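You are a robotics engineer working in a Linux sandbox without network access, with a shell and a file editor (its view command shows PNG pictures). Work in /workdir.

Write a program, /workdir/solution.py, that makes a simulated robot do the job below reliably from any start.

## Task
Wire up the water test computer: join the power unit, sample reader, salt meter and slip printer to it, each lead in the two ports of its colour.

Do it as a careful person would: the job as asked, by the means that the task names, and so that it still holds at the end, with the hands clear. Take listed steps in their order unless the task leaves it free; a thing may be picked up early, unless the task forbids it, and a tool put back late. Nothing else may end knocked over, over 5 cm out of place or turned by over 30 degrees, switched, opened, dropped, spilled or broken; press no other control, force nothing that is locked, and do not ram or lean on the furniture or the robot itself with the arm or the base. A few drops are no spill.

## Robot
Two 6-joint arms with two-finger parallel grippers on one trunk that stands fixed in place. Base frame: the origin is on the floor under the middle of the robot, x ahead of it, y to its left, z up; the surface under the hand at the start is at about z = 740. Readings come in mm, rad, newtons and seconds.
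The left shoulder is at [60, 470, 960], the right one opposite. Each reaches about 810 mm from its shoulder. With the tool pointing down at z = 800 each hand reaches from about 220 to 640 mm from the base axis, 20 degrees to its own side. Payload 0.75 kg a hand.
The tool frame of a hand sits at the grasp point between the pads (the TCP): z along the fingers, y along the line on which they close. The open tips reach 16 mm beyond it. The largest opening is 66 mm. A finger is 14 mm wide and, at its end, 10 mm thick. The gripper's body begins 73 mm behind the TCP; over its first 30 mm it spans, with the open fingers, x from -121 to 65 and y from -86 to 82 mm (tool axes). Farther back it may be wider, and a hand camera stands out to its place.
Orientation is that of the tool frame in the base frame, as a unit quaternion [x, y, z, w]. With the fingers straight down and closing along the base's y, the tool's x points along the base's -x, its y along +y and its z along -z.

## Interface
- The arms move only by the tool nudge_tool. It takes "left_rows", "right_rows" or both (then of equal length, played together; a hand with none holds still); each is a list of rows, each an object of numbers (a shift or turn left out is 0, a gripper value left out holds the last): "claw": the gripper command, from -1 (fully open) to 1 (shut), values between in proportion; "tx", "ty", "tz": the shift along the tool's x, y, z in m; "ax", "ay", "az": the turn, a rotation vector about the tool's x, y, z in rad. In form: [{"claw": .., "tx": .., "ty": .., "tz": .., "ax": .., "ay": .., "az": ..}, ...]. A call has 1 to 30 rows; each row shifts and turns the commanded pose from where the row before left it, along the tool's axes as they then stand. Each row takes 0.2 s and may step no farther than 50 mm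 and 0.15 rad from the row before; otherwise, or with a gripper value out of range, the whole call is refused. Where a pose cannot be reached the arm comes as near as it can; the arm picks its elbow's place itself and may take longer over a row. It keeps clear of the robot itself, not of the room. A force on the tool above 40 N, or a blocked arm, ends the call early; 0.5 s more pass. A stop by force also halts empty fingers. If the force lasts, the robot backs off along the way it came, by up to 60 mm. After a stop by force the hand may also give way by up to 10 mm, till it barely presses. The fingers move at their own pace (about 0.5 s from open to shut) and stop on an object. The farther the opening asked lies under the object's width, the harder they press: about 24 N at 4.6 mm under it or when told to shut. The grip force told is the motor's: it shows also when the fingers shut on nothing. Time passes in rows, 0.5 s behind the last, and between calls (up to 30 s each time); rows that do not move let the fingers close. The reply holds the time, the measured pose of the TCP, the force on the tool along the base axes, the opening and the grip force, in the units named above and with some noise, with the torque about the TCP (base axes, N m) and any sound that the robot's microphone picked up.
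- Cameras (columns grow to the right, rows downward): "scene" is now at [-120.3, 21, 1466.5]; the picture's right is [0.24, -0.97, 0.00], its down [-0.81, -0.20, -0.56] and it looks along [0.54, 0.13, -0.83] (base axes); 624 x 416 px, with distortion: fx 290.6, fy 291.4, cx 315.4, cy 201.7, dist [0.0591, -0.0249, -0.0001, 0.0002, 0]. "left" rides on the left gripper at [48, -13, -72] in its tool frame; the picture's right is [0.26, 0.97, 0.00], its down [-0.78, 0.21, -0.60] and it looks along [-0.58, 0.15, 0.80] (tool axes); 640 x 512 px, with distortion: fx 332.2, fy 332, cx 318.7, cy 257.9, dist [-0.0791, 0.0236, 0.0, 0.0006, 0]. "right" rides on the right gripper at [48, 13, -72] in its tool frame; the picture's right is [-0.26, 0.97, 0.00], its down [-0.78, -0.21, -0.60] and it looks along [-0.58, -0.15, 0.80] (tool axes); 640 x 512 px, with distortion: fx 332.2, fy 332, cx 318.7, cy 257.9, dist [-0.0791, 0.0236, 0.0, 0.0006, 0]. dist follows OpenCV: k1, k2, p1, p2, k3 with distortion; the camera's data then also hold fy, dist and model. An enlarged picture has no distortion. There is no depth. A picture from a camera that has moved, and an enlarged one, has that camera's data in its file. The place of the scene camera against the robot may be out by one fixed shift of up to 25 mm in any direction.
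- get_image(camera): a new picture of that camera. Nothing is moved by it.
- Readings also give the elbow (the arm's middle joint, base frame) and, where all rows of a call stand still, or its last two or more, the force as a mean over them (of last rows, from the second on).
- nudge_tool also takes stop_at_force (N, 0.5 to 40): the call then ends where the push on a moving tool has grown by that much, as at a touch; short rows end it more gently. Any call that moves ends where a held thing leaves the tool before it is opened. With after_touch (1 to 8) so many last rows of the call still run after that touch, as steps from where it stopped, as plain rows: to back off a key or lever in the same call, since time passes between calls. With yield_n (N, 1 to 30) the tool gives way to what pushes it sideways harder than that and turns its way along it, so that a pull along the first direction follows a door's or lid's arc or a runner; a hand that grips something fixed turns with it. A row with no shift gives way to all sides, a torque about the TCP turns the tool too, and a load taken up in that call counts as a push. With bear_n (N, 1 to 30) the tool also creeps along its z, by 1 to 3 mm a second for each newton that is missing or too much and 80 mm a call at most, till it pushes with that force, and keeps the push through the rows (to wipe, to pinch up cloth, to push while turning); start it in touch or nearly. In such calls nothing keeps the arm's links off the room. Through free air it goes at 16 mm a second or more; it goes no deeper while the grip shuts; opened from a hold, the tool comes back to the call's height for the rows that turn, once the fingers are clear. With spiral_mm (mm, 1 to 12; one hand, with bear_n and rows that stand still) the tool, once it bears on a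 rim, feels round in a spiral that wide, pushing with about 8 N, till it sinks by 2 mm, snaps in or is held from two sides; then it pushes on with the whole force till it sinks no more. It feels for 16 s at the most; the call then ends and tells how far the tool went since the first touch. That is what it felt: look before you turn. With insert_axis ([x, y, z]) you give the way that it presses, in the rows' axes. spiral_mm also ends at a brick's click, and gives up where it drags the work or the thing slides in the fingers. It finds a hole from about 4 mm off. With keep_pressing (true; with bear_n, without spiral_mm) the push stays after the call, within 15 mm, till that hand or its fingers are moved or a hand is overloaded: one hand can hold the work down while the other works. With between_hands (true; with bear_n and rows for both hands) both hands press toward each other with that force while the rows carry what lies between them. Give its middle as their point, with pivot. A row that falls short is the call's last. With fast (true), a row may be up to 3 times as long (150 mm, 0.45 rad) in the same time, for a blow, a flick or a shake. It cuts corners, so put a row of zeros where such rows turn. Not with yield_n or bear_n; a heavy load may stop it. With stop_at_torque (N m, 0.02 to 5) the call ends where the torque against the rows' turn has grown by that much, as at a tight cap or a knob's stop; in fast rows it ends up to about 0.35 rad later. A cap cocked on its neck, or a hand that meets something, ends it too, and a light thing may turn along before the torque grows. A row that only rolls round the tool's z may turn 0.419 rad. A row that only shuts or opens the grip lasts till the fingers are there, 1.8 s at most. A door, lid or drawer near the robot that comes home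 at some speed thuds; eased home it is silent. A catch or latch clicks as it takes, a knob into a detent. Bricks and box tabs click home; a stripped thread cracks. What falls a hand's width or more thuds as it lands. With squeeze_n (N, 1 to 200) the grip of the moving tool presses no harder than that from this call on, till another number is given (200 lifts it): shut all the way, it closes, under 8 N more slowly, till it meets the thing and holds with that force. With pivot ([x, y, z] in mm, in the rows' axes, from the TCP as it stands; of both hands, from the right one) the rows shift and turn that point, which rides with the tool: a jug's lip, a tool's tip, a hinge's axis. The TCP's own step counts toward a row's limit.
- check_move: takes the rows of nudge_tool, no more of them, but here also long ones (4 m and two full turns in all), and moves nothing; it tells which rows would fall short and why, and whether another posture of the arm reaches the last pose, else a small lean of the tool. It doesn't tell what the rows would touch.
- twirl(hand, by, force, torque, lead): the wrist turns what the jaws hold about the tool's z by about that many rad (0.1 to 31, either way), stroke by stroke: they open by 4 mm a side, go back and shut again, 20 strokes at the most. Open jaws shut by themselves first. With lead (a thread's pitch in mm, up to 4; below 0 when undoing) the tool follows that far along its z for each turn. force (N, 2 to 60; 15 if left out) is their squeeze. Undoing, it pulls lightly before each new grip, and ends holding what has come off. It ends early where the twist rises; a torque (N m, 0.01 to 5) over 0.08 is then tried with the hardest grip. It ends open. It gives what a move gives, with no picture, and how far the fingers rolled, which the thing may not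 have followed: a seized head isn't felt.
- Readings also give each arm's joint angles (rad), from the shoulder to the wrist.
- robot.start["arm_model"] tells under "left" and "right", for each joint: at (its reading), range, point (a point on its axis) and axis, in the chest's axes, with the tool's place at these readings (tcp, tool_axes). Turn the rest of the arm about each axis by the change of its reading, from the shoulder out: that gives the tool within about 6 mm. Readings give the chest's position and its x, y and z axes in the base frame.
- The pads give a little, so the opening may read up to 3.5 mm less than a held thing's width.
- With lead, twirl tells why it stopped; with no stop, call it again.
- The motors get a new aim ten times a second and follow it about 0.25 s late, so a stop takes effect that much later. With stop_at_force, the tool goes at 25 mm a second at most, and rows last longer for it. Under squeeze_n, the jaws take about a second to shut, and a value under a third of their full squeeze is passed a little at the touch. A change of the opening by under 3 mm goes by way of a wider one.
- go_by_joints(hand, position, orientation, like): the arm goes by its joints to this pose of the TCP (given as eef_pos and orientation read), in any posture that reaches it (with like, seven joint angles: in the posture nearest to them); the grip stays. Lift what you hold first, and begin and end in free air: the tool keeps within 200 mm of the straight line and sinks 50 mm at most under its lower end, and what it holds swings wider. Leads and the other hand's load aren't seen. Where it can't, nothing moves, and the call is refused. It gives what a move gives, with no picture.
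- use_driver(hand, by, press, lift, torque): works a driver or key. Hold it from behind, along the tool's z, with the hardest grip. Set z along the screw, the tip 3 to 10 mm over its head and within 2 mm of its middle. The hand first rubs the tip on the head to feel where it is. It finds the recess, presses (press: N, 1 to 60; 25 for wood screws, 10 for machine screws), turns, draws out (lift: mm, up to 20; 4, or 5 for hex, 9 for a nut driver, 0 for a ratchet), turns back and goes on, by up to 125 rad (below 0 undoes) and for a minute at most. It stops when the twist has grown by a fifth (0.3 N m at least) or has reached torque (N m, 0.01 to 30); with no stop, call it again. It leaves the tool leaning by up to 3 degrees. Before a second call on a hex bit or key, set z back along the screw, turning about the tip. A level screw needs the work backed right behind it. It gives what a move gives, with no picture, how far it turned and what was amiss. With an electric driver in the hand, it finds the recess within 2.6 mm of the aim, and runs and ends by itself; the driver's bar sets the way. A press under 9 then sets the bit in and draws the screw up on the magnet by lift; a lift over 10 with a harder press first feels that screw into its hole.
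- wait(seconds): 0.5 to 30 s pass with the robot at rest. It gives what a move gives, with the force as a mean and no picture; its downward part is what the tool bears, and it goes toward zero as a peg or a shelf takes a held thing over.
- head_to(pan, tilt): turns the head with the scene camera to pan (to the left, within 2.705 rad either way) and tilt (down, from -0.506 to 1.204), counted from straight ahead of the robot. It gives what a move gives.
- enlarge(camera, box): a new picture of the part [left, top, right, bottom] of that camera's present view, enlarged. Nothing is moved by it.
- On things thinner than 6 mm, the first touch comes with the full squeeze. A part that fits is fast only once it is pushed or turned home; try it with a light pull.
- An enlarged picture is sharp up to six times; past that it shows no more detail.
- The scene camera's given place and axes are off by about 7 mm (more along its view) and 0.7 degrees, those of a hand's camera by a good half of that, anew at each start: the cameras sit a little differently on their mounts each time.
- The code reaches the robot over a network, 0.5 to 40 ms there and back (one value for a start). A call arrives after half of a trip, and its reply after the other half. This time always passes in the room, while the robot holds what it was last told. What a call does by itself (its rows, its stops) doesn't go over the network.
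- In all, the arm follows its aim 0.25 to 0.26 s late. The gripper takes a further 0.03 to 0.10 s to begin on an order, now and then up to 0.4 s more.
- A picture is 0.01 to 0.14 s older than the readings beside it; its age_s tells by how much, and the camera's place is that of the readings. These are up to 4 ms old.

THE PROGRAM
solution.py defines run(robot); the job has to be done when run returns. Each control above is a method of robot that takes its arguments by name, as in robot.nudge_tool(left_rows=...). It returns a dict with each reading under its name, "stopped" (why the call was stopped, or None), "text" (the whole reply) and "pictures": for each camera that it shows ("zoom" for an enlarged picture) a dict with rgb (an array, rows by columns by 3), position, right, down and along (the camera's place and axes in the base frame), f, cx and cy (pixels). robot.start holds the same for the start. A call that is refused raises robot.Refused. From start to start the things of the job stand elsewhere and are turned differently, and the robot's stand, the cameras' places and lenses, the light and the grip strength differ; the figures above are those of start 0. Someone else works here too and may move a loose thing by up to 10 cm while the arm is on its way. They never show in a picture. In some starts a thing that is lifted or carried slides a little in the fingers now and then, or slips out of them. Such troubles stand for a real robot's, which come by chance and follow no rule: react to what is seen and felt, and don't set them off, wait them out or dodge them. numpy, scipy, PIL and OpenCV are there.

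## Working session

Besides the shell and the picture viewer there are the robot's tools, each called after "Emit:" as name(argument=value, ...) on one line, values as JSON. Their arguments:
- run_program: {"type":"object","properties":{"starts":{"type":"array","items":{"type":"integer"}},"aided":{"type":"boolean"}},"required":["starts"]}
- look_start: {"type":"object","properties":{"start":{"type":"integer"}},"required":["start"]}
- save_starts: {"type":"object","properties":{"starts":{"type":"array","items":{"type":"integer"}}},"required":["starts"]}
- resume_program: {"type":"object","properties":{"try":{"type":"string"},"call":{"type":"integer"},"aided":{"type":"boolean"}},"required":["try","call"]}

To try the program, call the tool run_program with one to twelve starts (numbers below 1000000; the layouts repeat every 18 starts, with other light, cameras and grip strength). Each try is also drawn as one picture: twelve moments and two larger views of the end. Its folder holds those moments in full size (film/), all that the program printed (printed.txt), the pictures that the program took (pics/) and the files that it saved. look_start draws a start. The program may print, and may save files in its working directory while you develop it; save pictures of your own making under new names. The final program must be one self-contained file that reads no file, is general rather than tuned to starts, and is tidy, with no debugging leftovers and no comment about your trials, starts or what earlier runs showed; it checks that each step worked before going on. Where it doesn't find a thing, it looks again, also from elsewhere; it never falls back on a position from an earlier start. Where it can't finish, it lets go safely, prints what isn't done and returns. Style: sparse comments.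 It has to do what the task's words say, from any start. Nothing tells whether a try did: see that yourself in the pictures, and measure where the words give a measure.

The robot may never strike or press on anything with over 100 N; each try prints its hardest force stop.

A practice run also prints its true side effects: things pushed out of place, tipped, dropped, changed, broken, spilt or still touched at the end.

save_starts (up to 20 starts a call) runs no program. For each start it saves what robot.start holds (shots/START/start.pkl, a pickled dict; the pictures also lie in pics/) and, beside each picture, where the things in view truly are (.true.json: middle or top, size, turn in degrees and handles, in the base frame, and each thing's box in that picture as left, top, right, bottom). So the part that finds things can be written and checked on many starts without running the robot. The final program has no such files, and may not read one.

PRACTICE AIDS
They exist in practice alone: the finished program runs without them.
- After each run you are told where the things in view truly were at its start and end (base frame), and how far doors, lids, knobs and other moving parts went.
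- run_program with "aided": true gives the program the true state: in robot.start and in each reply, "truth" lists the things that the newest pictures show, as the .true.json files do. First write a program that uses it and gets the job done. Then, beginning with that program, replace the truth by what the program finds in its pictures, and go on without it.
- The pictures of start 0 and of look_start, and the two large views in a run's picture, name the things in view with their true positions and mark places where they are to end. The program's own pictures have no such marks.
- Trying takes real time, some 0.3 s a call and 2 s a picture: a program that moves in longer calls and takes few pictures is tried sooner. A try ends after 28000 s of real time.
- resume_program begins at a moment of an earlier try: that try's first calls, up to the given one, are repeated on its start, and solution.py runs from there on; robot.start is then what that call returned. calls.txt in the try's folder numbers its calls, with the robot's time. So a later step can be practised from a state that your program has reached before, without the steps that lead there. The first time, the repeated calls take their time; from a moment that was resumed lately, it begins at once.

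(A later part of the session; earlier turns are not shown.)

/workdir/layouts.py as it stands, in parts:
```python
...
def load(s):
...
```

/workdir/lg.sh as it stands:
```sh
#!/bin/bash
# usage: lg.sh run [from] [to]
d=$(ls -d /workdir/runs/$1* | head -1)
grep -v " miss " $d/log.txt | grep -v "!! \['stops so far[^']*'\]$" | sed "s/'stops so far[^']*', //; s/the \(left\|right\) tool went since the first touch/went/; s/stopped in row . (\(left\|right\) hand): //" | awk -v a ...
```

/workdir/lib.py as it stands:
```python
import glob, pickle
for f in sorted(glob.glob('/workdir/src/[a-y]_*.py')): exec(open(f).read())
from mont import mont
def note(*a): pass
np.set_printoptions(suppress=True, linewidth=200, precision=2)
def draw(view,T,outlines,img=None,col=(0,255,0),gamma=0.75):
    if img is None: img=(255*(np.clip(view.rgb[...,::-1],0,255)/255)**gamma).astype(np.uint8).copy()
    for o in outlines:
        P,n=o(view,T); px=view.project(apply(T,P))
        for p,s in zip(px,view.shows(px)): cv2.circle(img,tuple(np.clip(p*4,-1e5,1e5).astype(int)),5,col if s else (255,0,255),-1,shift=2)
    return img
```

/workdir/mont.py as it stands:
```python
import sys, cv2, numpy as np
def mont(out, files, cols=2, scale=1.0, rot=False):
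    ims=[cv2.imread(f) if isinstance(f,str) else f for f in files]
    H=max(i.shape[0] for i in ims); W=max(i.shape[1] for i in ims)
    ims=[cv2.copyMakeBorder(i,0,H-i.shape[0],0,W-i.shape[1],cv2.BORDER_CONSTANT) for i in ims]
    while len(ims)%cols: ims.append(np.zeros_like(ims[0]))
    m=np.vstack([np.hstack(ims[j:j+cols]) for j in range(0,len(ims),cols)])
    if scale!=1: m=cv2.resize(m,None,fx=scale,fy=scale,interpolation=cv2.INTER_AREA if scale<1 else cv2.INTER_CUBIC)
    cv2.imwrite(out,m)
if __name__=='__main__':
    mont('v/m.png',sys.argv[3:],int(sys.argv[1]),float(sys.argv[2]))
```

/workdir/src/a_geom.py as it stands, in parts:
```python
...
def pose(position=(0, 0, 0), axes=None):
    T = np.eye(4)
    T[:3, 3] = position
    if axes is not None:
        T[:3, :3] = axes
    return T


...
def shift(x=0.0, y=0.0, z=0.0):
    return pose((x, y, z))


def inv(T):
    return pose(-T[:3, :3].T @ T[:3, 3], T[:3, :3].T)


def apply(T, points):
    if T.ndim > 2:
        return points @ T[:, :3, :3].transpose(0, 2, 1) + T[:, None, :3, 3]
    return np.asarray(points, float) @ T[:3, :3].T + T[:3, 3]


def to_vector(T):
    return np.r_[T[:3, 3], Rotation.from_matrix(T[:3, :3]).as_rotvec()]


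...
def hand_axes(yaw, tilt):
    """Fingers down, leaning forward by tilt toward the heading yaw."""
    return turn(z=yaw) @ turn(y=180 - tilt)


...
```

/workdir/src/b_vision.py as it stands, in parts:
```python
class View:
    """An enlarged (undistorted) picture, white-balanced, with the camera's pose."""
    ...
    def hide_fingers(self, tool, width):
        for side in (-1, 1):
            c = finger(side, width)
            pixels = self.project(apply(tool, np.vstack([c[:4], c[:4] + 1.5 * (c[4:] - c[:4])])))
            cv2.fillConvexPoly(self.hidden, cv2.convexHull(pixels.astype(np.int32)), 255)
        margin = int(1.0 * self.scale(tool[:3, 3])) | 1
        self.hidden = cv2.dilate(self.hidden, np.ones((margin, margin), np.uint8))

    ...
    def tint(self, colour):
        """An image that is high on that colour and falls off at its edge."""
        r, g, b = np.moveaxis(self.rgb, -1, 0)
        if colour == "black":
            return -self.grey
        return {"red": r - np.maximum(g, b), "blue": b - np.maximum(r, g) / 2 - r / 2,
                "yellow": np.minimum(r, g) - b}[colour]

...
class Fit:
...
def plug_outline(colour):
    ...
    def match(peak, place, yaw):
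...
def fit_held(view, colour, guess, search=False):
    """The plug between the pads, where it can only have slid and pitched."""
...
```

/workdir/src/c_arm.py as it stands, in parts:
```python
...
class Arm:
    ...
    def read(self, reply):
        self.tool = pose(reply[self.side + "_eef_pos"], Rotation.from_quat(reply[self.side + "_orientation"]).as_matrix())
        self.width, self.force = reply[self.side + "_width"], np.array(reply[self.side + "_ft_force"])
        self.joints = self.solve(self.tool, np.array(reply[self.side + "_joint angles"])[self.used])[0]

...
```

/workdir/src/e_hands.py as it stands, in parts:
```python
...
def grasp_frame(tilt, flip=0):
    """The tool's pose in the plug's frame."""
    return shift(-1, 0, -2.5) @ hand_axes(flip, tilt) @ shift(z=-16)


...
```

View /workdir/v/m.png

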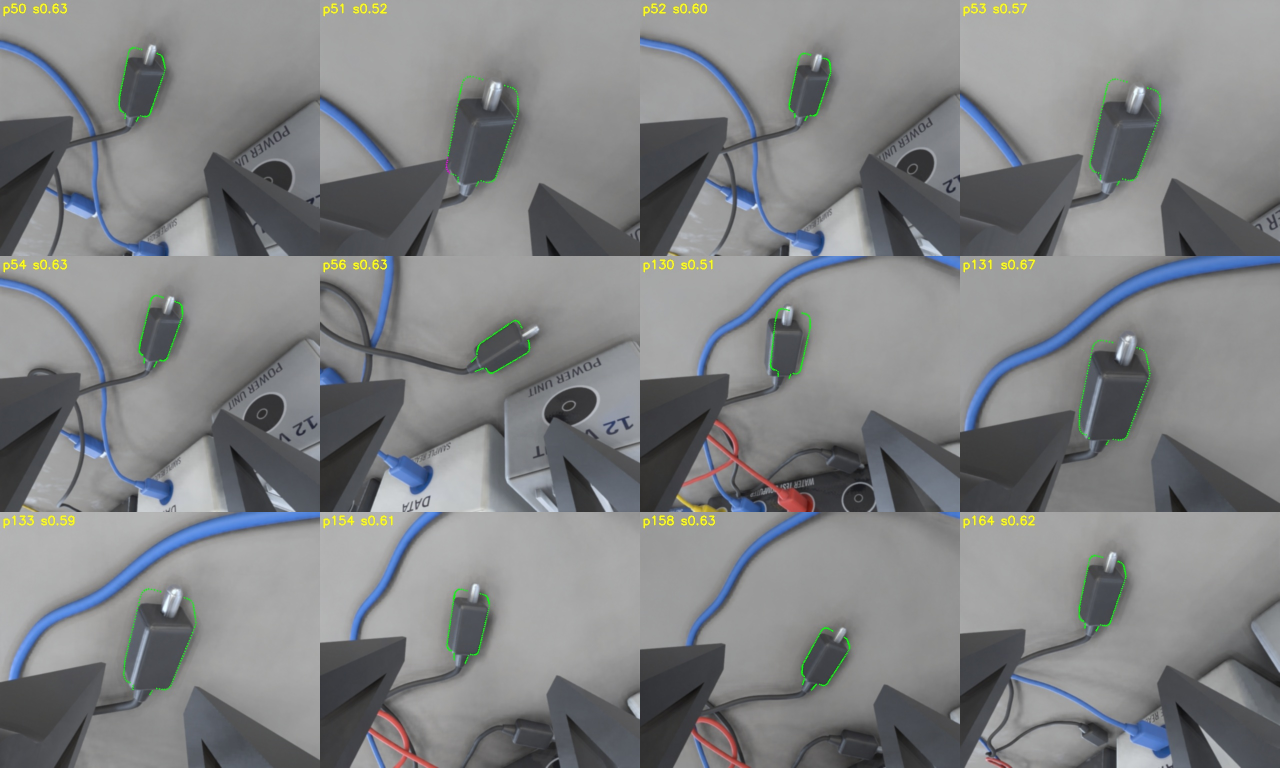

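```bash
cd /workdir && W=150 ./lg.sh 018_start39 | grep -E "plan|Trouble|TOW|TOPPLE|MOVED|CAME|grip|pop" | cut -c1-130;  W=150 ./lg.sh 018_start39 | awk '/plan the yellow port of the computer/{n++} n==1' | head -75 | sed 's/(the readings are from after the stop)//' | cut -c1-120
```

```text
#45 p8 plan the black port of the computer <455 -10 747 y-6> left tilt 32.00 cost 1.57 spot None
#53 p10 grip -3.00 0 16.70
#88 p20 plan the red port of the salt meter <454 -452 747 y23> right tilt 26.00 cost 5.95 spot None
#95 p22 grip -7.00 0 16.70
#129 p32 plan the blue port of the sample reader <377 338 747 y21> left tilt 20.00 cost 0.04 spot None
#136 p34 grip -1.00 0 17.00
#171 p44 plan the black port of the power unit <468 140 747 y-9> left tilt 26.00 cost 0.50 spot None
#179 p46 grip -3.00 0 16.90
#208 p52 plan the yellow port of the computer <412 94 747 y0> left tilt 14.00 cost 6.71 spot <388 12 747 y0>
#216 p54 grip 5.00 0 16.90
#226 p54 plan the yellow port of the computer <381 1 747 y-3> right tilt 20.00 cost 0.04 spot None
#234 p56 grip -1.00 0 17.00
Trouble: the plug did not snap into the yellow port of the computer.
#332 p74 plan the yellow port of the computer <314 -99 747 y110> right tilt 26.00 cost 3.77 spot None
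#342 p77 grip -1.00 0 16.90
Trouble: the plug did not snap into the yellow port of the computer.
#429 p95 plan the yellow port of the computer <394 -138 747 y3> right tilt 20.00 cost 0.04 spot None
#439 p98 grip -1.00 0 16.90
Trouble: the plug did not snap into the yellow port of the computer.
#527 p116 PORT MOVED the yellow port of the computer <510 -143 780 y0>
#528 p116 plan the yellow port of the slip printer <327 -213 747 y-75> right tilt 14.00 cost 2.64 spot None
#535 p118 grip 3.00 0 17.10
Trouble: the yellow plug sits badly in the fingers.
#551 p120 plan the yellow port of the slip printer <411 -430 747 y-3> right tilt 14.00 cost 1.01 spot None
#561 p123 grip -1.00 0 16.70
Trouble: the plug did not snap into the yellow port of the slip printer.
#657 p141 plan the yellow port of the slip printer <400 -429 747 y-3> right tilt 14.00 cost 1.24 spot None
#667 p144 grip -1.00 0 17.20
Trouble: the plug did not snap into the yellow port of the slip printer.
#763 p162 plan the blue port of the computer <390 182 747 y12> left tilt 14.00 cost 8.51 spot <406 12 747 y0>
#771 p164 grip 3.00 0 16.90
#782 p164 plan the blue port of the computer <390 -4 747 y-21> right tilt 32.00 cost 4.00 spot None
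#789 p166 grip -1.00 0 16.80
#814 p172 plan the red port of the computer <422 -272 747 y-9> right tilt 38.00 cost 7.15 spot None
#821 p174 grip -5.00 0 17.00
#847 p180 plan the yellow port of the slip printer <409 -430 747 y0> right tilt 14.00 cost 1.11 spot None
#857 p183 grip -1.00 0 16.90
Trouble: the plug did not snap into the yellow port of the slip printer.
#951 p201 PORT MOVED the yellow port of the slip printer <529 -435 780 y0>
#952 p201 plan the yellow port of the slip printer <409 -432 747 y0> right tilt 14.00 cost 1.51 spot None
#962 p204 grip -1.00 0 16.60
#987 p210 plan the yellow port of the computer <384 -168 747 y42> right tilt 14.00 cost 0.68 spot None
#996 p213 grip -1.00 0 16.70
#1042 p227 grip -1 0 16.70
#208 p52 plan the yellow port of the computer <412 94 747 y0> left tilt 14.00 cost 6.71 spot <388 12 747 y0>
#210 p53 plug yellow 0.92 0.87 [7.0 6.6 -0.1 0.9 2.8 0.6]
#212 p54 plug2 [0.0 0.0 0.0 -0.3 2.9 0.0] 0.90 clutter (16, 13, 17, 19, 21, 17, 13, 9, 5, 2, 0, 0, 0, 0)
#216 p54 grip 5.00 0 16.90
#225 p54 loose blue ((0.94, <390 182 747 y12>))
#225 p54 loose red ((0.71, <390 -291 747 y150>))
#225 p54 loose yellow ((0.92, <422 -126 747 y-6>), (0.90, <381 1 747 y-3>), (0.45, <212 -92 747 y138>))
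```

```bash
cd /workdir && W=150 ./lg.sh 018_start39 226 280 | sed 's/(the readings are from after the stop)//; s/the force on the tool passed its limit//' | cut -c1-120; W=150 ./lg.sh 018_start39 962 1020 | grep -v -E "loose|plug"| sed 's/(the readings are from after the stop)//; s/the force on the tool passed its limit//' | cut -c1-120;  python3 - <<'E'
import pickle,cv2,numpy as np
from mont import mont
d='runs/018_start39/dbg/'
mont('v/m.png',[d+'%03d.jpg'%i for i in (56,57,58,59,60,61,62,100,104)],3,0.62)
E
```

```text
#226 p54 plan the yellow port of the computer <381 1 747 y-3> right tilt 20.00 cost 0.04 spot None
#228 p55 plug yellow 0.86 0.63 [11.1 -13.8 -4.7 -8.5 -2.2 6.4]
#230 p56 plug2 [0.0 0.0 0.0 -3.4 -1.3 -0.0] 0.78 clutter (8, 11, 11, 8, 3, 1, 1, 1, 2, 2, 2, 1, 0, 0)
#234 p56 grip -1.00 0 17.00
#236 p57 held [-5.6 -0.4 10.6 -0.0 18.9 -0.4] 0.65 50
#237 p58 port [-1.3 0.5 2.1 -1.5 -1.8 0.5] 0.97 91
#239 p59 held [3.2 0.5 -0.8 0.2 0.4 -0.2] 0.41 41 3.36
#239 p59 near [0.0 -2.2 1.6 -1.8 -0.0 0.8] 0.80 93 tip [-21.5 4.6 -3.5 1.9 0.2 -0.4]
#241 p60 held [-0.6 0.1 0.1 0.1 -0.4 -0.1] 0.57 49 0.69
#241 p60 near [-0.6 -1.2 -0.6 -0.0 0.1 -0.1] 0.00 25 tip [-6.3 -1.6 1.3 -0.2 -0.1 -0.4]
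#243 p61 held [3.2 0.5 -0.6 0.2 0.8 -0.2] 0.45 39 3.36
#243 p61 near [0.0 -1.5 -0.5 0.0 0.1 0.0] 0.00 26 tip [-1.1 1.5 1.1 -0.1 -0.0 0.0]
#244 p61 enter [2.9 1.0 -0.1] [-8.2 -8.6 4.0]
#245 p61 enter [3.6 2.0 -0.9] [-10.7 -6.1 4.7]
#246 p61 enter [3.7 2.6 -2.7] [-13.9 -10.8 7.1]
#247 p61 enter [3.4 1.6 -3.4] [5.2 11.1 -9.1]
#248 p61 enter [3.3 -0.1 -2.9] [4.2 10.2 -7.4]
#249 p61 enter [3.3 -0.1 -2.3] [-8.1 -4.5 -7.1]
#250 p61 enter [3.4 0.2 -1.9] [-8.9 -5.7 -6.3]
#251 p61 enter [3.5 0.9 -1.3] [-4.2 2.6 -6.1]
#252 p61 enter [3.5 1.7 -0.6] [-7.7 1.4 -5.8]
#253 p61 enter [3.7 2.0 -0.2] [-7.2 -2.8 -4.8]
#254 p62 held [3.1 0.5 -0.6 0.2 0.7 -0.2] 0.50 42 3.24
#254 p62 near [0.9 -2.0 -1.0 0.0 0.2 0.1] 0.00 25 tip [2.8 4.0 0.8 0.0 0.2 0.1]
#254 p62 BACK OUT
#257 p63 held [-1.0 0.0 0.1 0.1 -0.6 -0.2] 0.48 50 1.05
#257 p63 near [-0.5 0.3 -0.7 -0.6 0.1 -0.1] 0.86 63 tip [-24.1 -1.2 -0.9 0.4 -0.0 0.1]
#259 p64 held [4.4 0.4 -4.6 0.0 -21.5 -0.3] 0.63 63 6.16
#259 p64 near [2.3 -1.8 -0.1 0.4 -0.1 -0.5] 0.96 56 tip [-9.3 2.4 0.4 -0.3 -0.1 0.3]
#261 p65 held [3.1 0.5 -0.7 0.1 0.5 -0.2] 0.43 40 3.27
#261 p65 near [-0.5 -0.5 -0.0 -0.0 0.1 -0.1] 0.00 26 tip [-0.9 1.2 0.8 0.1 -0.0 0.4]
#262 p65 enter [1.6 1.9 -0.6] [-13.7 -9.7 6.2]
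#263 p65 enter [1.7 1.7 -1.8] [5.6 13.3 -8.7]
#264 p65 enter [1.8 1.7 -1.5] [-2.1 4.2 -8.9]
#265 p65 enter [1.8 1.6 -1.4] [-0.2 6.8 -8.9]
#266 p65 enter [1.6 -1.8 -2.3] [5.1 13.3 -10.0]
#267 p65 enter [2.1 -0.7 -2.9] [-12.8 -9.3 3.5]
#268 p65 enter [1.7 0.3 -2.0] [-8.8 -4.3 -8.5]
#269 p65 enter [1.6 0.7 -1.8] [4.4 12.3 -9.2]
#270 p65 enter [1.8 1.0 -1.4] [-7.7 -0.1 -5.1]
#271 p65 enter [1.9 1.3 0.1] [-11.2 -6.9 -4.9]
#272 p66 held [3.0 0.5 -0.6 0.1 0.6 -0.2] 0.51 41 3.14
#272 p66 near [-0.1 -0.7 -0.3 -0.0 0.1 -0.1] 0.00 25 tip [2.1 2.0 0.4 -0.1 0.7 0.0]
#272 p66 BACK OUT
#275 p67 held [-1.1 0.1 0.2 0.0 -0.5 -0.1] 0.54 47 1.23
#275 p67 near [-2.1 1.2 -0.3 -0.6 0.2 -0.0] 0.82 56 tip [-19.8 -2.9 -1.0 0.4 -0.0 -0.1]
#277 p68 held [4.5 0.4 -4.6 -0.0 -21.3 -0.3] 0.63 63 6.11
#277 p68 near [0.3 -0.9 0.3 -0.0 0.1 0.1] 0.62 53 tip [-7.7 1.1 0.7 0.1 -0.1 -0.0]
#279 p69 held [4.5 0.4 -4.6 0.0 -21.5 -0.3] 0.60 63 6.20
#279 p69 near [0.3 -0.6 0.1 0.0 0.1 0.0] 0.00 26 tip [-2.1 1.6 1.4 -0.0 -0.1 -0.2]
#280 p69 enter [3.3 1.1 -0.0] [-9.2 -8.9 5.7]
#962 p204 grip -1.00 0 16.60
#964 p205 held [-6.4 0.7 9.4 0.3 7.7 -0.6] 0.65 55
#965 p206 port [-0.5 0.6 1.9 -1.9 0.5 0.7] 0.98 137
#967 p207 held [-0.1 -0.0 0.0 0.2 -0.1 -0.3] 0.60 55 0.20
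#967 p207 near [-0.6 -3.6 -0.2 -0.3 0.7 0.4] 0.98 92 tip [-17.2 3.9 0.9 0.4 -1.5 -0.4]
#969 p208 held [-0.2 -0.0 0.1 0.1 -0.0 -0.2] 0.59 55 0.24
#969 p208 near [-0.4 -0.8 -0.4 0.1 0.8 -0.2] 0.99 72 tip [-8.6 -0.2 0.7 0.3 -0.5 0.1]
#971 p209 held [-0.1 -0.0 0.0 0.2 -0.2 -0.3] 0.62 55 0.24
#971 p209 near [-0.7 -0.8 0.5 -0.1 -0.2 -0.3] 1.00 55 tip [-2.3 -1.0 0.1 -0.2 0.2 0.1]
#972 p209 enter [2.7 0.2 -0.6] [-16.4 -2.6 5.4]
#973 p209 enter [5.4 0.3 -0.6] [-19.6 -1.3 6.8]
#974 p209 enter [7.5 0.2 -0.8] [-24.5 -3.7 12.6]
#975 p210 held [0.1 -0.0 -0.0 0.1 -0.8 -0.0] 0.59 58 0.34
#975 p210 near [-0.1 -0.4 0.1 -0.0 -0.0 -0.0] 0.00 24 tip [7.6 0.6 -0.9 -0.0 0.4 -0.1]
#976 p210 seat [9.5 -0.1 -0.7] [-25.7 -2.5 13.3] False
#977 p210 !! ['heard: snap']
#977 p210 seat [11.0 -0.3 -0.4] [-29.8 -1.8 15.5] True
#978 p210 seat [11.3 -0.3 -0.7] [-33.0 -3.1 19.2] True
#979 p210 seat [11.3 -0.3 -0.7] [-34.0 -1.7 20.1] True
#987 p210 plan the yellow port of the computer <384 -168 747 y42> right tilt 14.00 cost 0.68 spot None
#989 p211 register right [5.9 8.5 0.7] 0.90
#996 p213 grip -1.00 0 16.70
#998 p214 held [0.8 -0.1 4.3 -0.1 -1.6 -0.7] 0.67 59
#999 p215 port [-2.4 -0.2 1.2 -2.2 -1.8 1.1] 0.91 138
#1001 p216 held [-0.0 -0.0 0.0 -0.1 0.2 -0.2] 0.71 58 0.15
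#1001 p216 near [-0.3 -2.0 -1.0 0.1 1.7 -0.0] 0.93 126 tip [-20.7 3.6 1.2 -0.0 -1.9 0.1]
#1003 p217 held [-0.1 -0.1 0.0 -0.1 -0.1 -0.3] 0.62 59 0.24
#1003 p217 near [-2.3 -0.3 0.8 0.5 0.6 0.8] 0.93 83 tip [-6.7 1.7 -0.8 -0.5 -0.4 -0.7]
#1005 p218 held [0.0 -0.0 -0.0 0.0 0.1 -0.3] 0.58 59 0.18
#1005 p218 near [0.5 -0.5 -0.1 0.0 -0.3 -0.1] 0.99 39 tip [-0.7 0.7 -0.2 0.1 0.4 -0.1]
#1006 p218 enter [4.3 -0.4 -1.5] [-13.8 -10.7 1.9]
#1007 p218 enter [7.8 -1.0 -1.7] [-13.9 -9.3 6.2]
#1008 p219 held [0.1 0.1 -0.1 0.0 0.3 0.1] 0.48 59 0.26
#1008 p219 near [-0.4 -0.8 -0.1 -0.0 0.1 -0.2] 0.00 28 tip [8.2 -0.1 -1.6 -0.2 0.1 0.3]
#1009 p219 seat [9.5 -1.2 -1.7] [-19.3 -14.4 6.3] False
#1010 p219 seat [10.3 -1.1 -1.7] [-21.2 -14.3 6.3] False
#1011 p219 seat [13.2 -1.6 -1.7] [-20.4 -16.5 9.2] False
#1012 p219 !! ['heard: snap']
#1012 p219 seat [15.0 -1.6 -2.0] [-16.9 -10.9 11.8] True
#1013 p219 seat [15.1 -1.5 -2.1] [-23.8 -14.8 9.8] True
#1014 p219 seat [15.1 -1.5 -2.1] [-24.0 -14.9 9.6] True
```

View /workdir/v/m.png

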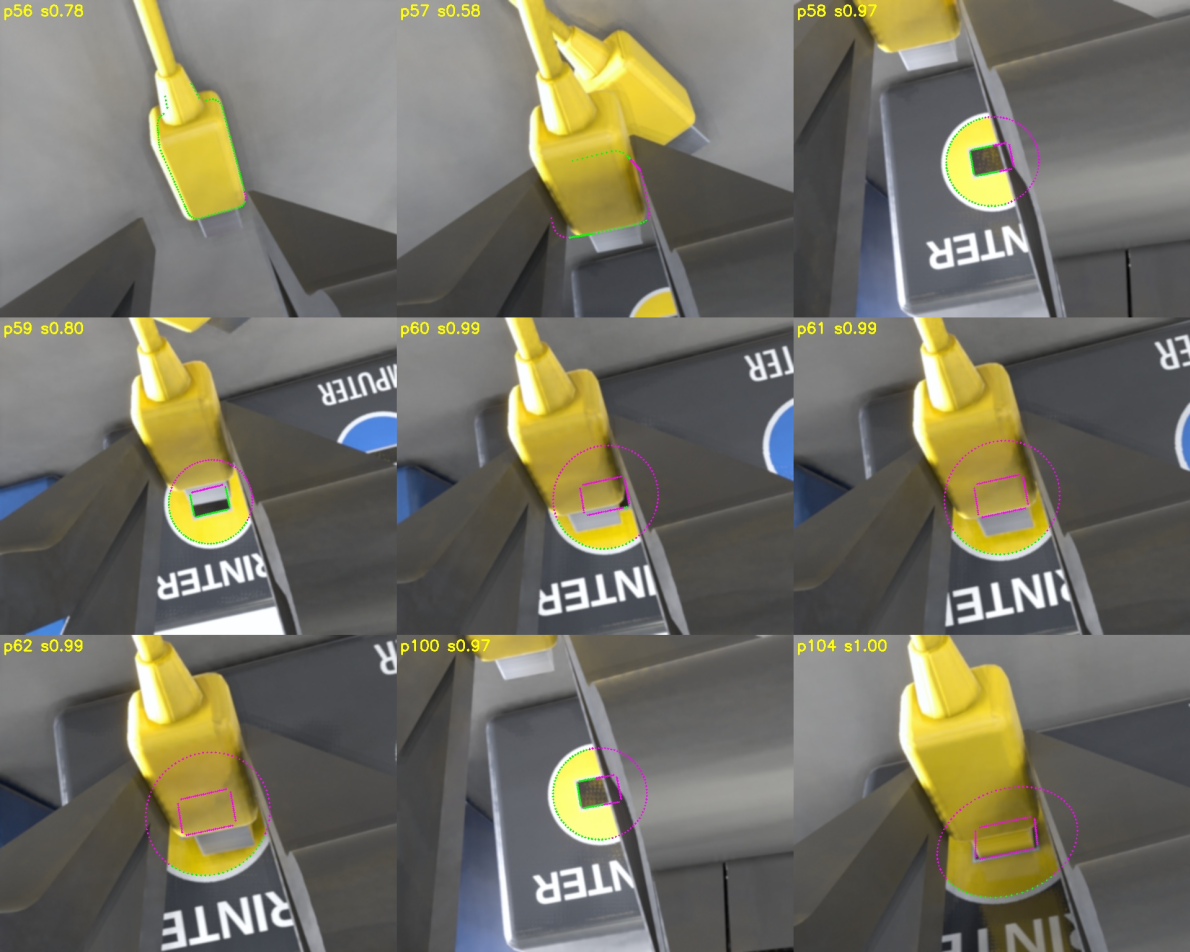

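```bash
cd /workdir && python3 - <<'E'
import re
L=open('runs/018_start39/log.txt').read().split('\n')
cur=[];out=[]
for l in L:
    m=re.match(r'#(\d+) p(\d+) (\w+) (.*)',l)
    if not m: continue
    n=int(m[1])
    if n<330 or n>950: continue
    if m[3]=='plan': print(l[:110])
    if m[3]=='grip': first=True
    if m[3]=='held':
        if first: print('  ',l[:90]); first=False
        lastheld=l.split('held')[1]
    if m[3] in('enter','seat'): cur.append((m[3][0],m[4].split(']')[0][1:],m[4].split('[')[2].split(']')[0]))
    if m[3]=='BACK' or 'snap' in l:
        print('    p%s'%m[2],''.join(c[0] for c in cur),cur[-1][1:] if cur else '', 'max',max([float(c[1].split()[0]) for c in cur],default=0), lastheld[:45]); cur=[]
E
```

```text
#332 p74 plan the yellow port of the computer <314 -99 747 y110> right tilt 26.00 cost 3.77 spot None
   #344 p78 held [-10.2 -0.1 -8.8 -0.1 28.6 0.0] 0.55 75
    p83 eeeeeeeeee ('0.3 1.6 -3.1', '-6.1 -0.6 -9.3') max 0.9  [12.8 0.0 2.7 0.0 -0.2 0.1] 0.49 72 13.11
    p87 eeeeeeeeee ('0.6 0.4 -1.6', '-17.1 -11.5 6.8') max 0.9  [11.0 -0.1 4.0 0.0 9.3 0.0] 0.42 71 10.70
    p91 eeeeeeeeee ('0.9 2.4 -2.1', '-15.5 -12.1 6.7') max 1.1  [12.0 0.1 2.7 0.0 0.1 -0.1] 0.53 72 12.33
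    p95 eeeeeeeeee ('1.0 1.9 -2.1', '-18.3 -11.7 7.9') max 1.1  [12.3 -0.2 2.5 0.1 -0.1 0.0] 0.53 71 12.57
#429 p95 plan the yellow port of the computer <394 -138 747 y3> right tilt 20.00 cost 0.04 spot None
   #441 p99 held [-4.5 -0.0 3.3 0.2 -9.1 -0.4] 0.68 71
    p104 eessssssss ('12.6 -1.2 -2.8', '-3.4 -2.3 1.7') max 12.6  [0.7 -0.0 -0.3 -0.1 2.1 -0.3] 0.50 68 1.48
    p108 eeessssssss ('12.8 -1.1 -3.4', '-29.1 -17.8 11.0') max 12.8  [0.7 -0.1 -0.3 -0.0 1.9 -0.2] 0.51 68 1.39
    p112 eeessssssss ('11.4 -1.7 -2.9', '-6.7 -4.8 2.8') max 11.4  [0.2 -0.1 -0.4 -0.1 -0.3 0.0] 0.47 70 0.32
    p116 eessssssss ('13.0 -1.3 -2.9', '-1.4 -0.4 2.7') max 13.0  [0.7 -0.1 -0.4 -0.0 2.2 -0.1] 0.49 68 1.66
#528 p116 plan the yellow port of the slip printer <327 -213 747 y-75> right tilt 14.00 cost 2.64 spot None
   #538 p119 held [1.0 -0.0 -2.8 -0.1 -11.4 -0.3] 0.63 75
#551 p120 plan the yellow port of the slip printer <411 -430 747 y-3> right tilt 14.00 cost 1.01 spot None
   #563 p124 held [-2.4 -0.0 5.8 0.1 -1.3 0.0] 0.67 63
    p129 eesssssssssss ('15.5 -0.9 -3.2', '3.1 1.0 7.4') max 16.8  [0.2 -0.1 -1.7 -0.1 2.4 0.4] 0.53 65 2.91
    p133 eeeesssssssss ('12.6 -1.3 -3.1', '1.9 0.5 6.3') max 13.2  [0.1 -0.1 -1.6 -0.1 2.4 0.5] 0.52 66 2.82
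    p137 eeessssssss ('12.2 -1.7 -2.9', '1.2 1.1 6.3') max 13.1  [-0.4 0.1 0.6 -0.2 0.7 -0.0] 0.55 63 0.43
    p141 eeeessssssss ('12.2 -1.5 -3.2', '1.9 -0.7 6.9') max 13.0  [-0.2 0.1 0.4 -0.1 0.9 0.1] 0.53 64 0.25
#657 p141 plan the yellow port of the slip printer <400 -429 747 y-3> right tilt 14.00 cost 1.24 spot None
   #669 p145 held [-3.1 -0.3 7.6 -0.2 2.8 0.3] 0.73 66
    p150 eeesssssssss ('11.7 -2.2 -2.8', '1.1 0.4 5.4') max 12.8  [0.7 -0.1 -2.6 -0.1 2.3 0.5] 0.56 65 3.77
    p154 eeesssssssss ('12.6 -2.2 -3.3', '-0.5 -0.8 5.8') max 13.3  [0.9 0.0 -2.7 -0.1 1.8 0.4] 0.55 65 3.71
    p158 eesssssssss ('13.1 -2.3 -3.2', '-0.5 -1.5 6.5') max 13.7  [1.0 0.1 -2.8 -0.1 1.4 0.3] 0.56 65 3.68
    p162 eeeessssssssss ('14.2 -3.2 -3.1', '-0.4 1.1 5.6') max 14.5  [1.0 0.1 -2.8 -0.1 1.3 0.2] 0.54 66 3.54
#763 p162 plan the blue port of the computer <390 182 747 y12> left tilt 14.00 cost 8.51 spot <406 12 747 y0>
#782 p164 plan the blue port of the computer <390 -4 747 y-21> right tilt 32.00 cost 4.00 spot None
   #791 p167 held [0.6 -0.2 -0.1 -0.3 -2.6 -0.8] 0.95 52
#814 p172 plan the red port of the computer <422 -272 747 y-9> right tilt 38.00 cost 7.15 spot None
   #824 p175 held [0.6 -0.1 2.4 0.2 0.0 -0.3] 0.94 42
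#847 p180 plan the yellow port of the slip printer <409 -430 747 y0> right tilt 14.00 cost 1.11 spot None
   #859 p184 held [-1.1 0.0 3.5 -0.3 -0.8 -0.3] 0.65 67
    p189 eessssseeesssseeeessssssssss ('12.1 -1.1 -3.0', '2.2 0.0 5.2') max 12.8  [0.4 -0.1 -1.9 -0.1 2.2 0.5] 0.53 69 3.04
    p193 eeesssssssss ('12.6 -1.2 -3.4', '1.2 0.5 6.5') max 13.5  [0.3 -0.1 -1.8 -0.1 2.6 0.5] 0.53 68 3.13
    p197 eeessssssss ('12.8 -1.1 -2.9', '-0.4 0.6 6.5') max 13.4  [-0.1 -0.0 0.4 -0.1 1.3 0.1] 0.53 66 0.32
    p201 eeessssssss ('12.4 -1.2 -2.6', '1.3 0.8 6.5') max 13.1  [0.3 -0.1 -1.7 -0.1 3.3 0.6] 0.52 69 3.34
```

```bash
cd /workdir && cat > t11.py <<'E'
from lib import *
def getview(run,n):
    p=pickle.load(open('runs/%s/dbg/%03d.pkl'%(run,n),'rb'))
    v=View(p['pic'],p['camera']); v.hide_fingers(p['tool'],p['width']); return v,p
if __name__=='__main__':
    v,p=getview('018_start39',101)
    g=p['tool']@inv(grasp_frame(20))
    f=fit_held(v,'yellow',g,True)
    print(to_vector(inv(g)@f.pose)*[1,1,1,57,57,57],f.support)
    im=draw(v,f.pose,[plug_outline('yellow')],gamma=1)
    t=np.clip(v.tint('yellow')*1.4+20,0,255).astype(np.uint8)
    raw=p['pic']['rgb']
    print(raw[200,150:330:4].tolist())
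    mont('v/m.png',[im[50:400,100:450],cv2.cvtColor(t,cv2.COLOR_GRAY2BGR)[50:400,100:450],raw[50:400,100:450,::-1].copy()],3,1.2)
E
python3 t11.py
```

```text
[-6.23 -0.05  0.77  0.21 -8.84 -0.35] 0.7070798660742971
[[95, 94, 92], [91, 91, 88], [92, 90, 89], [92, 91, 89], [91, 89, 86], [82, 77, 69], [70, 64, 49], [74, 67, 49], [72, 66, 48], [73, 66, 48], [73, 65, 45], [71, 63, 41], [72, 63, 41], [69, 59, 38], [49, 39, 17], [39, 30, 5], [190, 178, 56], [230, 200, 32], [249, 217, 42], [190, 160, 19], [155, 129, 16], [157, 129, 19], [158, 132, 20], [156, 129, 18], [157, 130, 21], [157, 130, 19], [160, 133, 22], [160, 134, 21], [159, 133, 20], [158, 132, 20], [160, 134, 23], [159, 133, 24], [158, 131, 22], [158, 131, 23], [154, 129, 21], [155, 129, 20], [155, 129, 22], [154, 129, 23], [153, 127, 24], [149, 122, 21], [146, 121, 23], [141, 117, 23], [134, 112, 21], [124, 103, 20], [113, 94, 22]]
```

View /workdir/v/m.png

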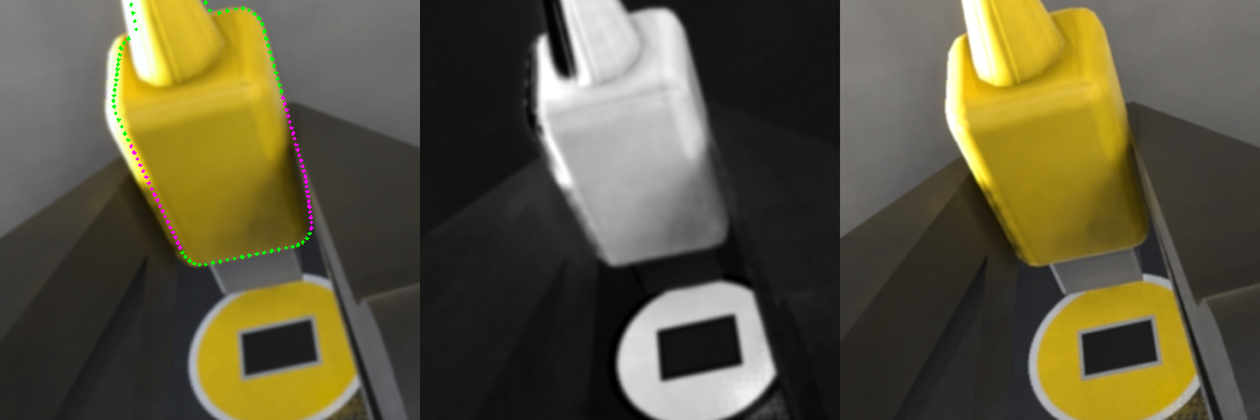

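```bash
cd /workdir && W=150 ./lg.sh 018_start39 439 466 | sed 's/(the readings are from after the stop)//; s/the force on the tool passed its limit//' | cut -c1-120; ls; ls old; sed -n 1,60p j8.py
```

```text
#439 p98 grip -1.00 0 16.90
#441 p99 held [-4.5 -0.0 3.3 0.2 -9.1 -0.4] 0.68 71
#442 p100 port [-2.3 2.1 2.1 -1.2 -1.4 0.2] 0.97 84
#444 p101 held [-0.1 -0.0 0.0 0.0 0.0 -0.2] 0.71 70 0.13
#444 p101 near [1.0 -4.1 -1.6 -0.6 1.4 0.8] 0.91 125 tip [-21.7 4.0 3.1 0.6 -1.6 -0.9]
#446 p102 held [-0.1 -0.0 0.0 0.1 -0.3 -0.3] 0.66 69 0.27
#446 p102 near [-2.7 -0.7 1.1 0.5 0.4 0.8] 0.93 74 tip [-6.9 1.0 1.8 -0.4 -0.3 -0.8]
#448 p103 held [0.4 -0.0 -0.2 0.1 0.9 -0.2] 0.62 66 0.77
#448 p103 near [0.4 -0.3 -0.3 0.0 -0.3 -0.0] 0.99 30 tip [-1.9 1.2 1.4 0.0 0.3 -0.2]
#449 p103 enter [5.4 0.2 -0.0] [-12.9 -9.8 1.8]
#450 p103 enter [8.0 -0.8 -2.2] [-15.1 -12.2 2.2]
#451 p104 held [0.7 -0.0 -0.3 -0.1 2.1 -0.3] 0.50 68 1.48
#451 p104 near [0.1 -0.6 -0.0 -0.0 0.1 -0.0] 0.00 23 tip [8.0 -0.1 -2.2 -0.3 0.3 -0.1]
#452 p104 seat [10.6 -1.2 -2.5] [-21.5 -14.8 6.3] False
#453 p104 seat [11.1 -1.2 -2.7] [-26.2 -17.1 9.1] False
#454 p104 seat [11.4 -1.1 -2.8] [-30.5 -19.5 11.3] False
#455 p104 !! [' at 40 N ']
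#455 p104 seat [10.9 -1.3 -2.9] [1.4 3.0 3.2] False
#456 p104 seat [11.3 -1.1 -2.9] [-29.9 -19.2 9.9] False
#457 p104 !! [' at 40 N ']
#457 p104 seat [11.7 -1.4 -2.7] [2.6 3.5 4.1] False
#458 p104 seat [11.9 -1.1 -2.9] [-23.1 -11.7 11.9] False
#459 p104 !! [' at 40 N ']
#459 p104 seat [12.6 -1.2 -2.8] [-3.4 -2.3 1.7] False
#459 p104 BACK OUT
#462 p105 held [-0.0 -0.1 -0.0 -0.0 -0.3 -0.2] 0.74 69 0.23
#462 p105 near [2.1 1.4 -0.6 -0.5 -0.8 -0.3] 0.93 103 tip [-23.5 -1.7 2.6 0.5 0.5 0.4]
#464 p106 held [-0.1 -0.1 0.0 0.1 -0.3 -0.1] 0.61 69 0.25
#464 p106 near [-1.2 -1.1 1.4 0.6 0.6 0.9] 0.98 63 tip [-6.1 2.2 2.8 -0.1 -1.0 -0.8]
#466 p107 held [0.2 -0.1 -0.1 0.1 0.3 -0.2] 0.64 67 0.40
#466 p107 near [0.1 -0.5 -0.3 0.0 0.0 -0.2] 0.99 33 tip [-1.3 0.4 1.5 -0.1 0.2 -0.2]
D.pkl
__pycache__
an1.py
an2.py
an3.py
an4.py
build.sh
ctl.py
d_task_v1.py
exp1.py
exp2.py
j1.py
j2.py
j3.py
j4.py
j5.py
j6.py
j7.py
j8.py
kin.py
layouts.py
lg.sh
lib.py
mont.py
old
pics
runs
shots
solution.py
src
start0
t1.py
t10.py
t11.py
t2.py
t3.py
t4.py
t5.py
t6.py
t7.py
t8.py
t9.py
tiles.py
tmap.py
v
src_v2
src_v3
from lib import *
import sys
class R: Refused=Exception
for run in sys.argv[1:]:
    D=pickle.load(open(f'runs/{run}/rec.pkl','rb')); r=R(); r.start=dict(D['start'],pictures=dict(left=None,right=None))
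    for side in ('left','right'):
        a=Arm(r,side); C=a.tool; data=[]
        for e in D['rec']:
            if e['side']!=side: continue
            for row in e['rows']: C=C@from_vector(np.array([row.get(k,0) for k in ('tx','ty','tz','ax','ay','az')])*[1000,1000,1000,1,1,1])
            if e['stopped']: break
            if len(e['rows'])>2 and not e['rows'][-1] and np.linalg.norm(e['tool'][:3,3]-e['tool0'][:3,3])>4:
                lead=a.solve(C,e['joints'])[0]-e['joints']; data.append((lead,e['joints']-e['joints0'],np.linalg.norm(e['tool'][:2,3]-a.points[1,:2]),np.array(e['force'])))
        L,W,reach,F=(np.array(x) for x in zip(*data))
        out=[]
        for j in range(6):
            up,dn=W[:,j]>0.003,W[:,j]<-0.003
            # width from neighbours in time
            w=[(L[k,j]-L[k-1,j])*np.sign(W[k,j]) for k in range(1,len(L)) if W[k,j]*W[k-1,j]<0 and min(abs(W[k,j]),abs(W[k-1,j]))>0.003 and abs(reach[k]-reach[k-1])<40]
            out.append('%.1f(%.1f)'%(1000*np.median(w),1000*np.std(w)) if w else '-')
        print(run,side,len(L),' '.join(out),'| mine',(np.diff(a.band(pose((450,100*a.sign,780))),axis=0)*1000).round(1)[0])
```

```bash
cd /workdir && cp solution.py old/sol_018.py && mkdir -p old/src_v4 && cp src/* old/src_v4/ && cat src/a_geom.py > solution.py && cat >> solution.py <<'E'

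def run(robot):
    g = shift(-1, 0, -2.5) @ hand_axes(0, 20) @ shift(z=-16)
    mouth = apply(inv(g), [15, 0, 3])
    ax = inv(g)[:3, 0]
    def show(tag, r):
        T = pose(r["right_eef_pos"], Rotation.from_quat(r["right_orientation"]).as_matrix())
        P = T @ inv(g)
        print(tag, np.round(apply(T, mouth), 1), np.round(Rotation.from_matrix(P[:3, :3]).as_euler("xyz", degrees=True), 1), r["right_ft_force"], r["right_torque"], [l for l in r["text"].split("\n") if "heard" in l or "stopp" in l])
    def truth():
        r = robot.get_image(camera="right")
        for t in r["truth"]:
            if "yellow plug" in str(t) or "computer" in str(t): print("   ", {k: v for k, v in t.items() if k in ("name", "middle", "turn", "turned")} or t)
    show("start", robot.start); truth()
    for k, d in enumerate((4, 4, 4, -12, -4, -4, -4, 12)):
        r = robot.nudge_tool(right_rows=[dict(ay=np.radians(d) / 4)] * 4 + [{}] * 2, pivot=mouth.tolist())
        show(d, r)
        if k in (2, 6): truth()
E
```

```text
(no output)
```

Emit:
resume_program(try="018_start39", call=452, aided=true)

```text
start 39: the program ran to its end; ended at 623 s after 11 calls; force stops 5, the hardest at 40 N; side effects: lab computer is still touched; picture: runs/019_start39/film.png
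truly, at the start (base frame, mm): blue lead middle [266.0, 227.0, 743.0]; blue plug middle [381.0, 331.0, 747.0], turned -68.0 degrees; blue plug middle [385.0, 180.0, 747.0], turned -74.0 degrees; black lead middle [346.0, 78.0, 743.0]; black plug middle [473.0, 142.0, 747.0], turned -95.0 degrees; black plug middle [457.0, -11.0, 747.0], turned -96.0 degrees; yellow lead middle [287.0, -94.0, 743.0]; yellow plug middle [378.0, 18.0, 748.0], turned -71.0 degrees; yellow plug middle [427.0, -128.0, 747.0], turned -71.0 degrees; red lead middle [316.0, -420.0, 743.0]; red plug middle [398.0, -300.0, 747.0], turned -67.0 degrees; red plug middle [459.0, -442.0, 747.0], turned -67.0 degrees; sample reader middle [592.0, 191.0, 791.0], turned -90.0 degrees; test computer middle [581.0, -49.0, 877.0], turned -92.0 degrees; power unit middle [604.0, 331.0, 783.0], turned -87.0 degrees; salt meter middle [605.0, -272.0, 780.0], turned -90.0 degrees
truly, at the end (base frame, mm): blue lead middle [339.0, 210.0, 751.0]; blue plug middle [501.0, 192.0, 780.0], turned -91.0 degrees; blue plug middle [394.0, 177.0, 747.0], turned -77.0 degrees; black lead middle [407.0, 178.0, 761.0]; black plug middle [513.0, 327.0, 781.0], turned -87.0 degrees; black plug middle [500.0, 36.0, 780.0], turned -87.0 degrees; yellow lead middle [322.0, 2.0, 744.0]; yellow plug middle [448.0, 80.0, 748.0], turned -97.0 degrees; yellow plug middle [422.0, -139.0, 747.0], turned -126.0 degrees; red lead middle [351.0, -287.0, 751.0]; red plug middle [401.0, -290.0, 747.0], turned -126.0 degrees; red plug middle [517.0, -272.0, 780.0], turned -90.0 degrees; test computer middle [597.0, -50.0, 877.0], turned -86.0 degrees; salt meter middle [605.0, -272.0, 780.0], turned -90.0 degrees; reagent tablet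 box middle [350.0, 640.0, 748.0], turned 7.0 degrees; sample reader middle [592.0, 191.0, 791.0], turned -90.0 degrees
truly, parts that move: white mailer right inner wall turns from 90 (shut) to 0 (open) degrees: 0 at the start, 0 to 0 on the way, 0 at the end; white mailer right wall top turns from 90 (shut) to 0 (open) degrees: 0 at the start, 0 to 0 on the way, 0 at the end
start [ 535.9 -101.1  783.8] [-0.3  7.7 13.4] [-31.7, -19.8, 7.3] [0.11, -0.31, 0.06] []
    {'name': 'yellow plug'}
    {'name': 'yellow plug'}
    {'name': 'test computer'}
4 [535.5 -96.1 783.9] [ 0.2 11.  14.1] [-29.4, -15.0, 4.7] [0.11, -0.36, -0.03] []
4 [535.6 -95.7 783.5] [ 0.3 14.9 14. ] [-30.2, -16.2, 4.1] [0.09, -0.3, -0.02] []
4 [534.3 -95.8 782.5] [ 0.1 19.2 13.1] [14.4, 11.9, 4.0] [0.04, -0.2, -0.08] ['stopped in row 6 (right hand): the force on the tool passed its limit at 40 N (the readings are from after the stop); the commanded pose is now the measured one']
    {'name': 'yellow plug'}
    {'name': 'yellow plug'}
    {'name': 'test computer'}
-12 [534.7 -94.  784.3] [ 0.2  7.4 13.6] [12.7, 12.2, 3.8] [-0.35, 0.37, 0.01] []
-4 [534.9 -93.6 784.4] [ 0.1  2.8 13.7] [11.6, 12.6, 2.2] [-0.36, 0.28, -0.03] []
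-4 [533.5 -98.5 775.3] [ 0.   0.  13.2] [10.8, 9.8, -4.0] [-0.22, 0.27, -0.06] []
-4 [ 531.9 -100.   769.6] [-0.4 -3.7 13. ] [13.4, 13.0, -7.0] [-0.25, 0.2, -0.14] []
    {'name': 'yellow plug'}
    {'name': 'yellow plug'}
    {'name': 'test computer'}
12 [534.4 -94.1 789.4] [ 0.6  6.4 13.4] [-15.5, -12.3, 2.4] [0.18, -0.32, 0.05] []
```

```bash
cd /workdir && W=170 ./lg.sh 018_start48 286 332 | grep -E "plug|grip|TOW|!!" | cut -c1-150; python3 - <<'E'
import pickle,cv2,numpy as np
from mont import mont
d='runs/018_start48/dbg/'
def t(n):
    p=pickle.load(open(d+'s%03d.pkl'%n,'rb')); return (255*(p['rgb'][...,::-1]/255)**0.75).astype(np.uint8)
import glob
print(sorted(glob.glob(d+'s*'))[-12:])
mont('v/m.png',[t(253),t(254),t(286),t(287)]+[d+'%03d.jpg'%i for i in (65,67,69,71)],4,0.5)
E
```

```text
#290 p65 plug yellow 0.95 0.85 [3.6 -6.5 -0.2 -1.9 0.2 -2.4]
#292 p66 plug2 [0.0 0.0 0.0 -0.8 1.5 0.0] 0.92 clutter (93, 95, 87, 77, 70, 70, 66, 61, 56, 55, 58, 60, 60, 59)
#295 p66 grip 5.00 0 17.40
#295 p66 TOW
#300 p67 plug yellow 0.92 0.86 [21.6 3.3 -0.7 -0.5 -0.1 13.0]
#302 p68 plug2 [0.0 0.0 0.0 -1.1 1.3 0.0] 0.90 clutter (53, 55, 56, 56, 58, 61, 69, 70, 68, 66, 64, 65, 67, 70)
#305 p68 grip -7.00 0 16.70
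#305 p68 TOW
#310 p69 plug yellow 0.89 0.62 [27.9 -0.8 -10.1 7.4 -2.4 -17.5]
#312 p70 plug2 [-1.6 -1.2 4.0 1.6 0.5 2.1] 0.34 clutter (72, 68, 57, 43, 35, 28, 27, 24, 20, 27, 33, 38, 41, 49)
#316 p70 !! ['the force on the tool passed its limit at 57 N (the readings are from after the stop)']
#319 p70 !! ['the force on the tool passed its limit at 40 N (the readings are from after the stop)']
#319 p70 grip 5.00 0 21.90
#319 p70 TOW
#324 p71 plug yellow 0.96 0.84 [8.1 0.3 7.6 0.8 -0.6 10.7]
#326 p72 plug2 [0.0 0.0 0.0 -0.2 0.7 0.0] 0.89 clutter (67, 47, 44, 42, 47, 51, 44, 41, 40, 36, 38, 36, 35, 43)
#330 p72 grip 5.00 0 16.90
['runs/018_start48/dbg/s252.pkl', 'runs/018_start48/dbg/s253.pkl', 'runs/018_start48/dbg/s254.pkl', 'runs/018_start48/dbg/s285.pkl', 'runs/018_start48/dbg/s286.pkl', 'runs/018_start48/dbg/s287.pkl', 'runs/018_start48/dbg/s354.pkl', 'runs/018_start48/dbg/s355.pkl', 'runs/018_start48/dbg/s356.pkl', 'runs/018_start48/dbg/s380.pkl', 'runs/018_start48/dbg/s381.pkl', 'runs/018_start48/dbg/s382.pkl']
```

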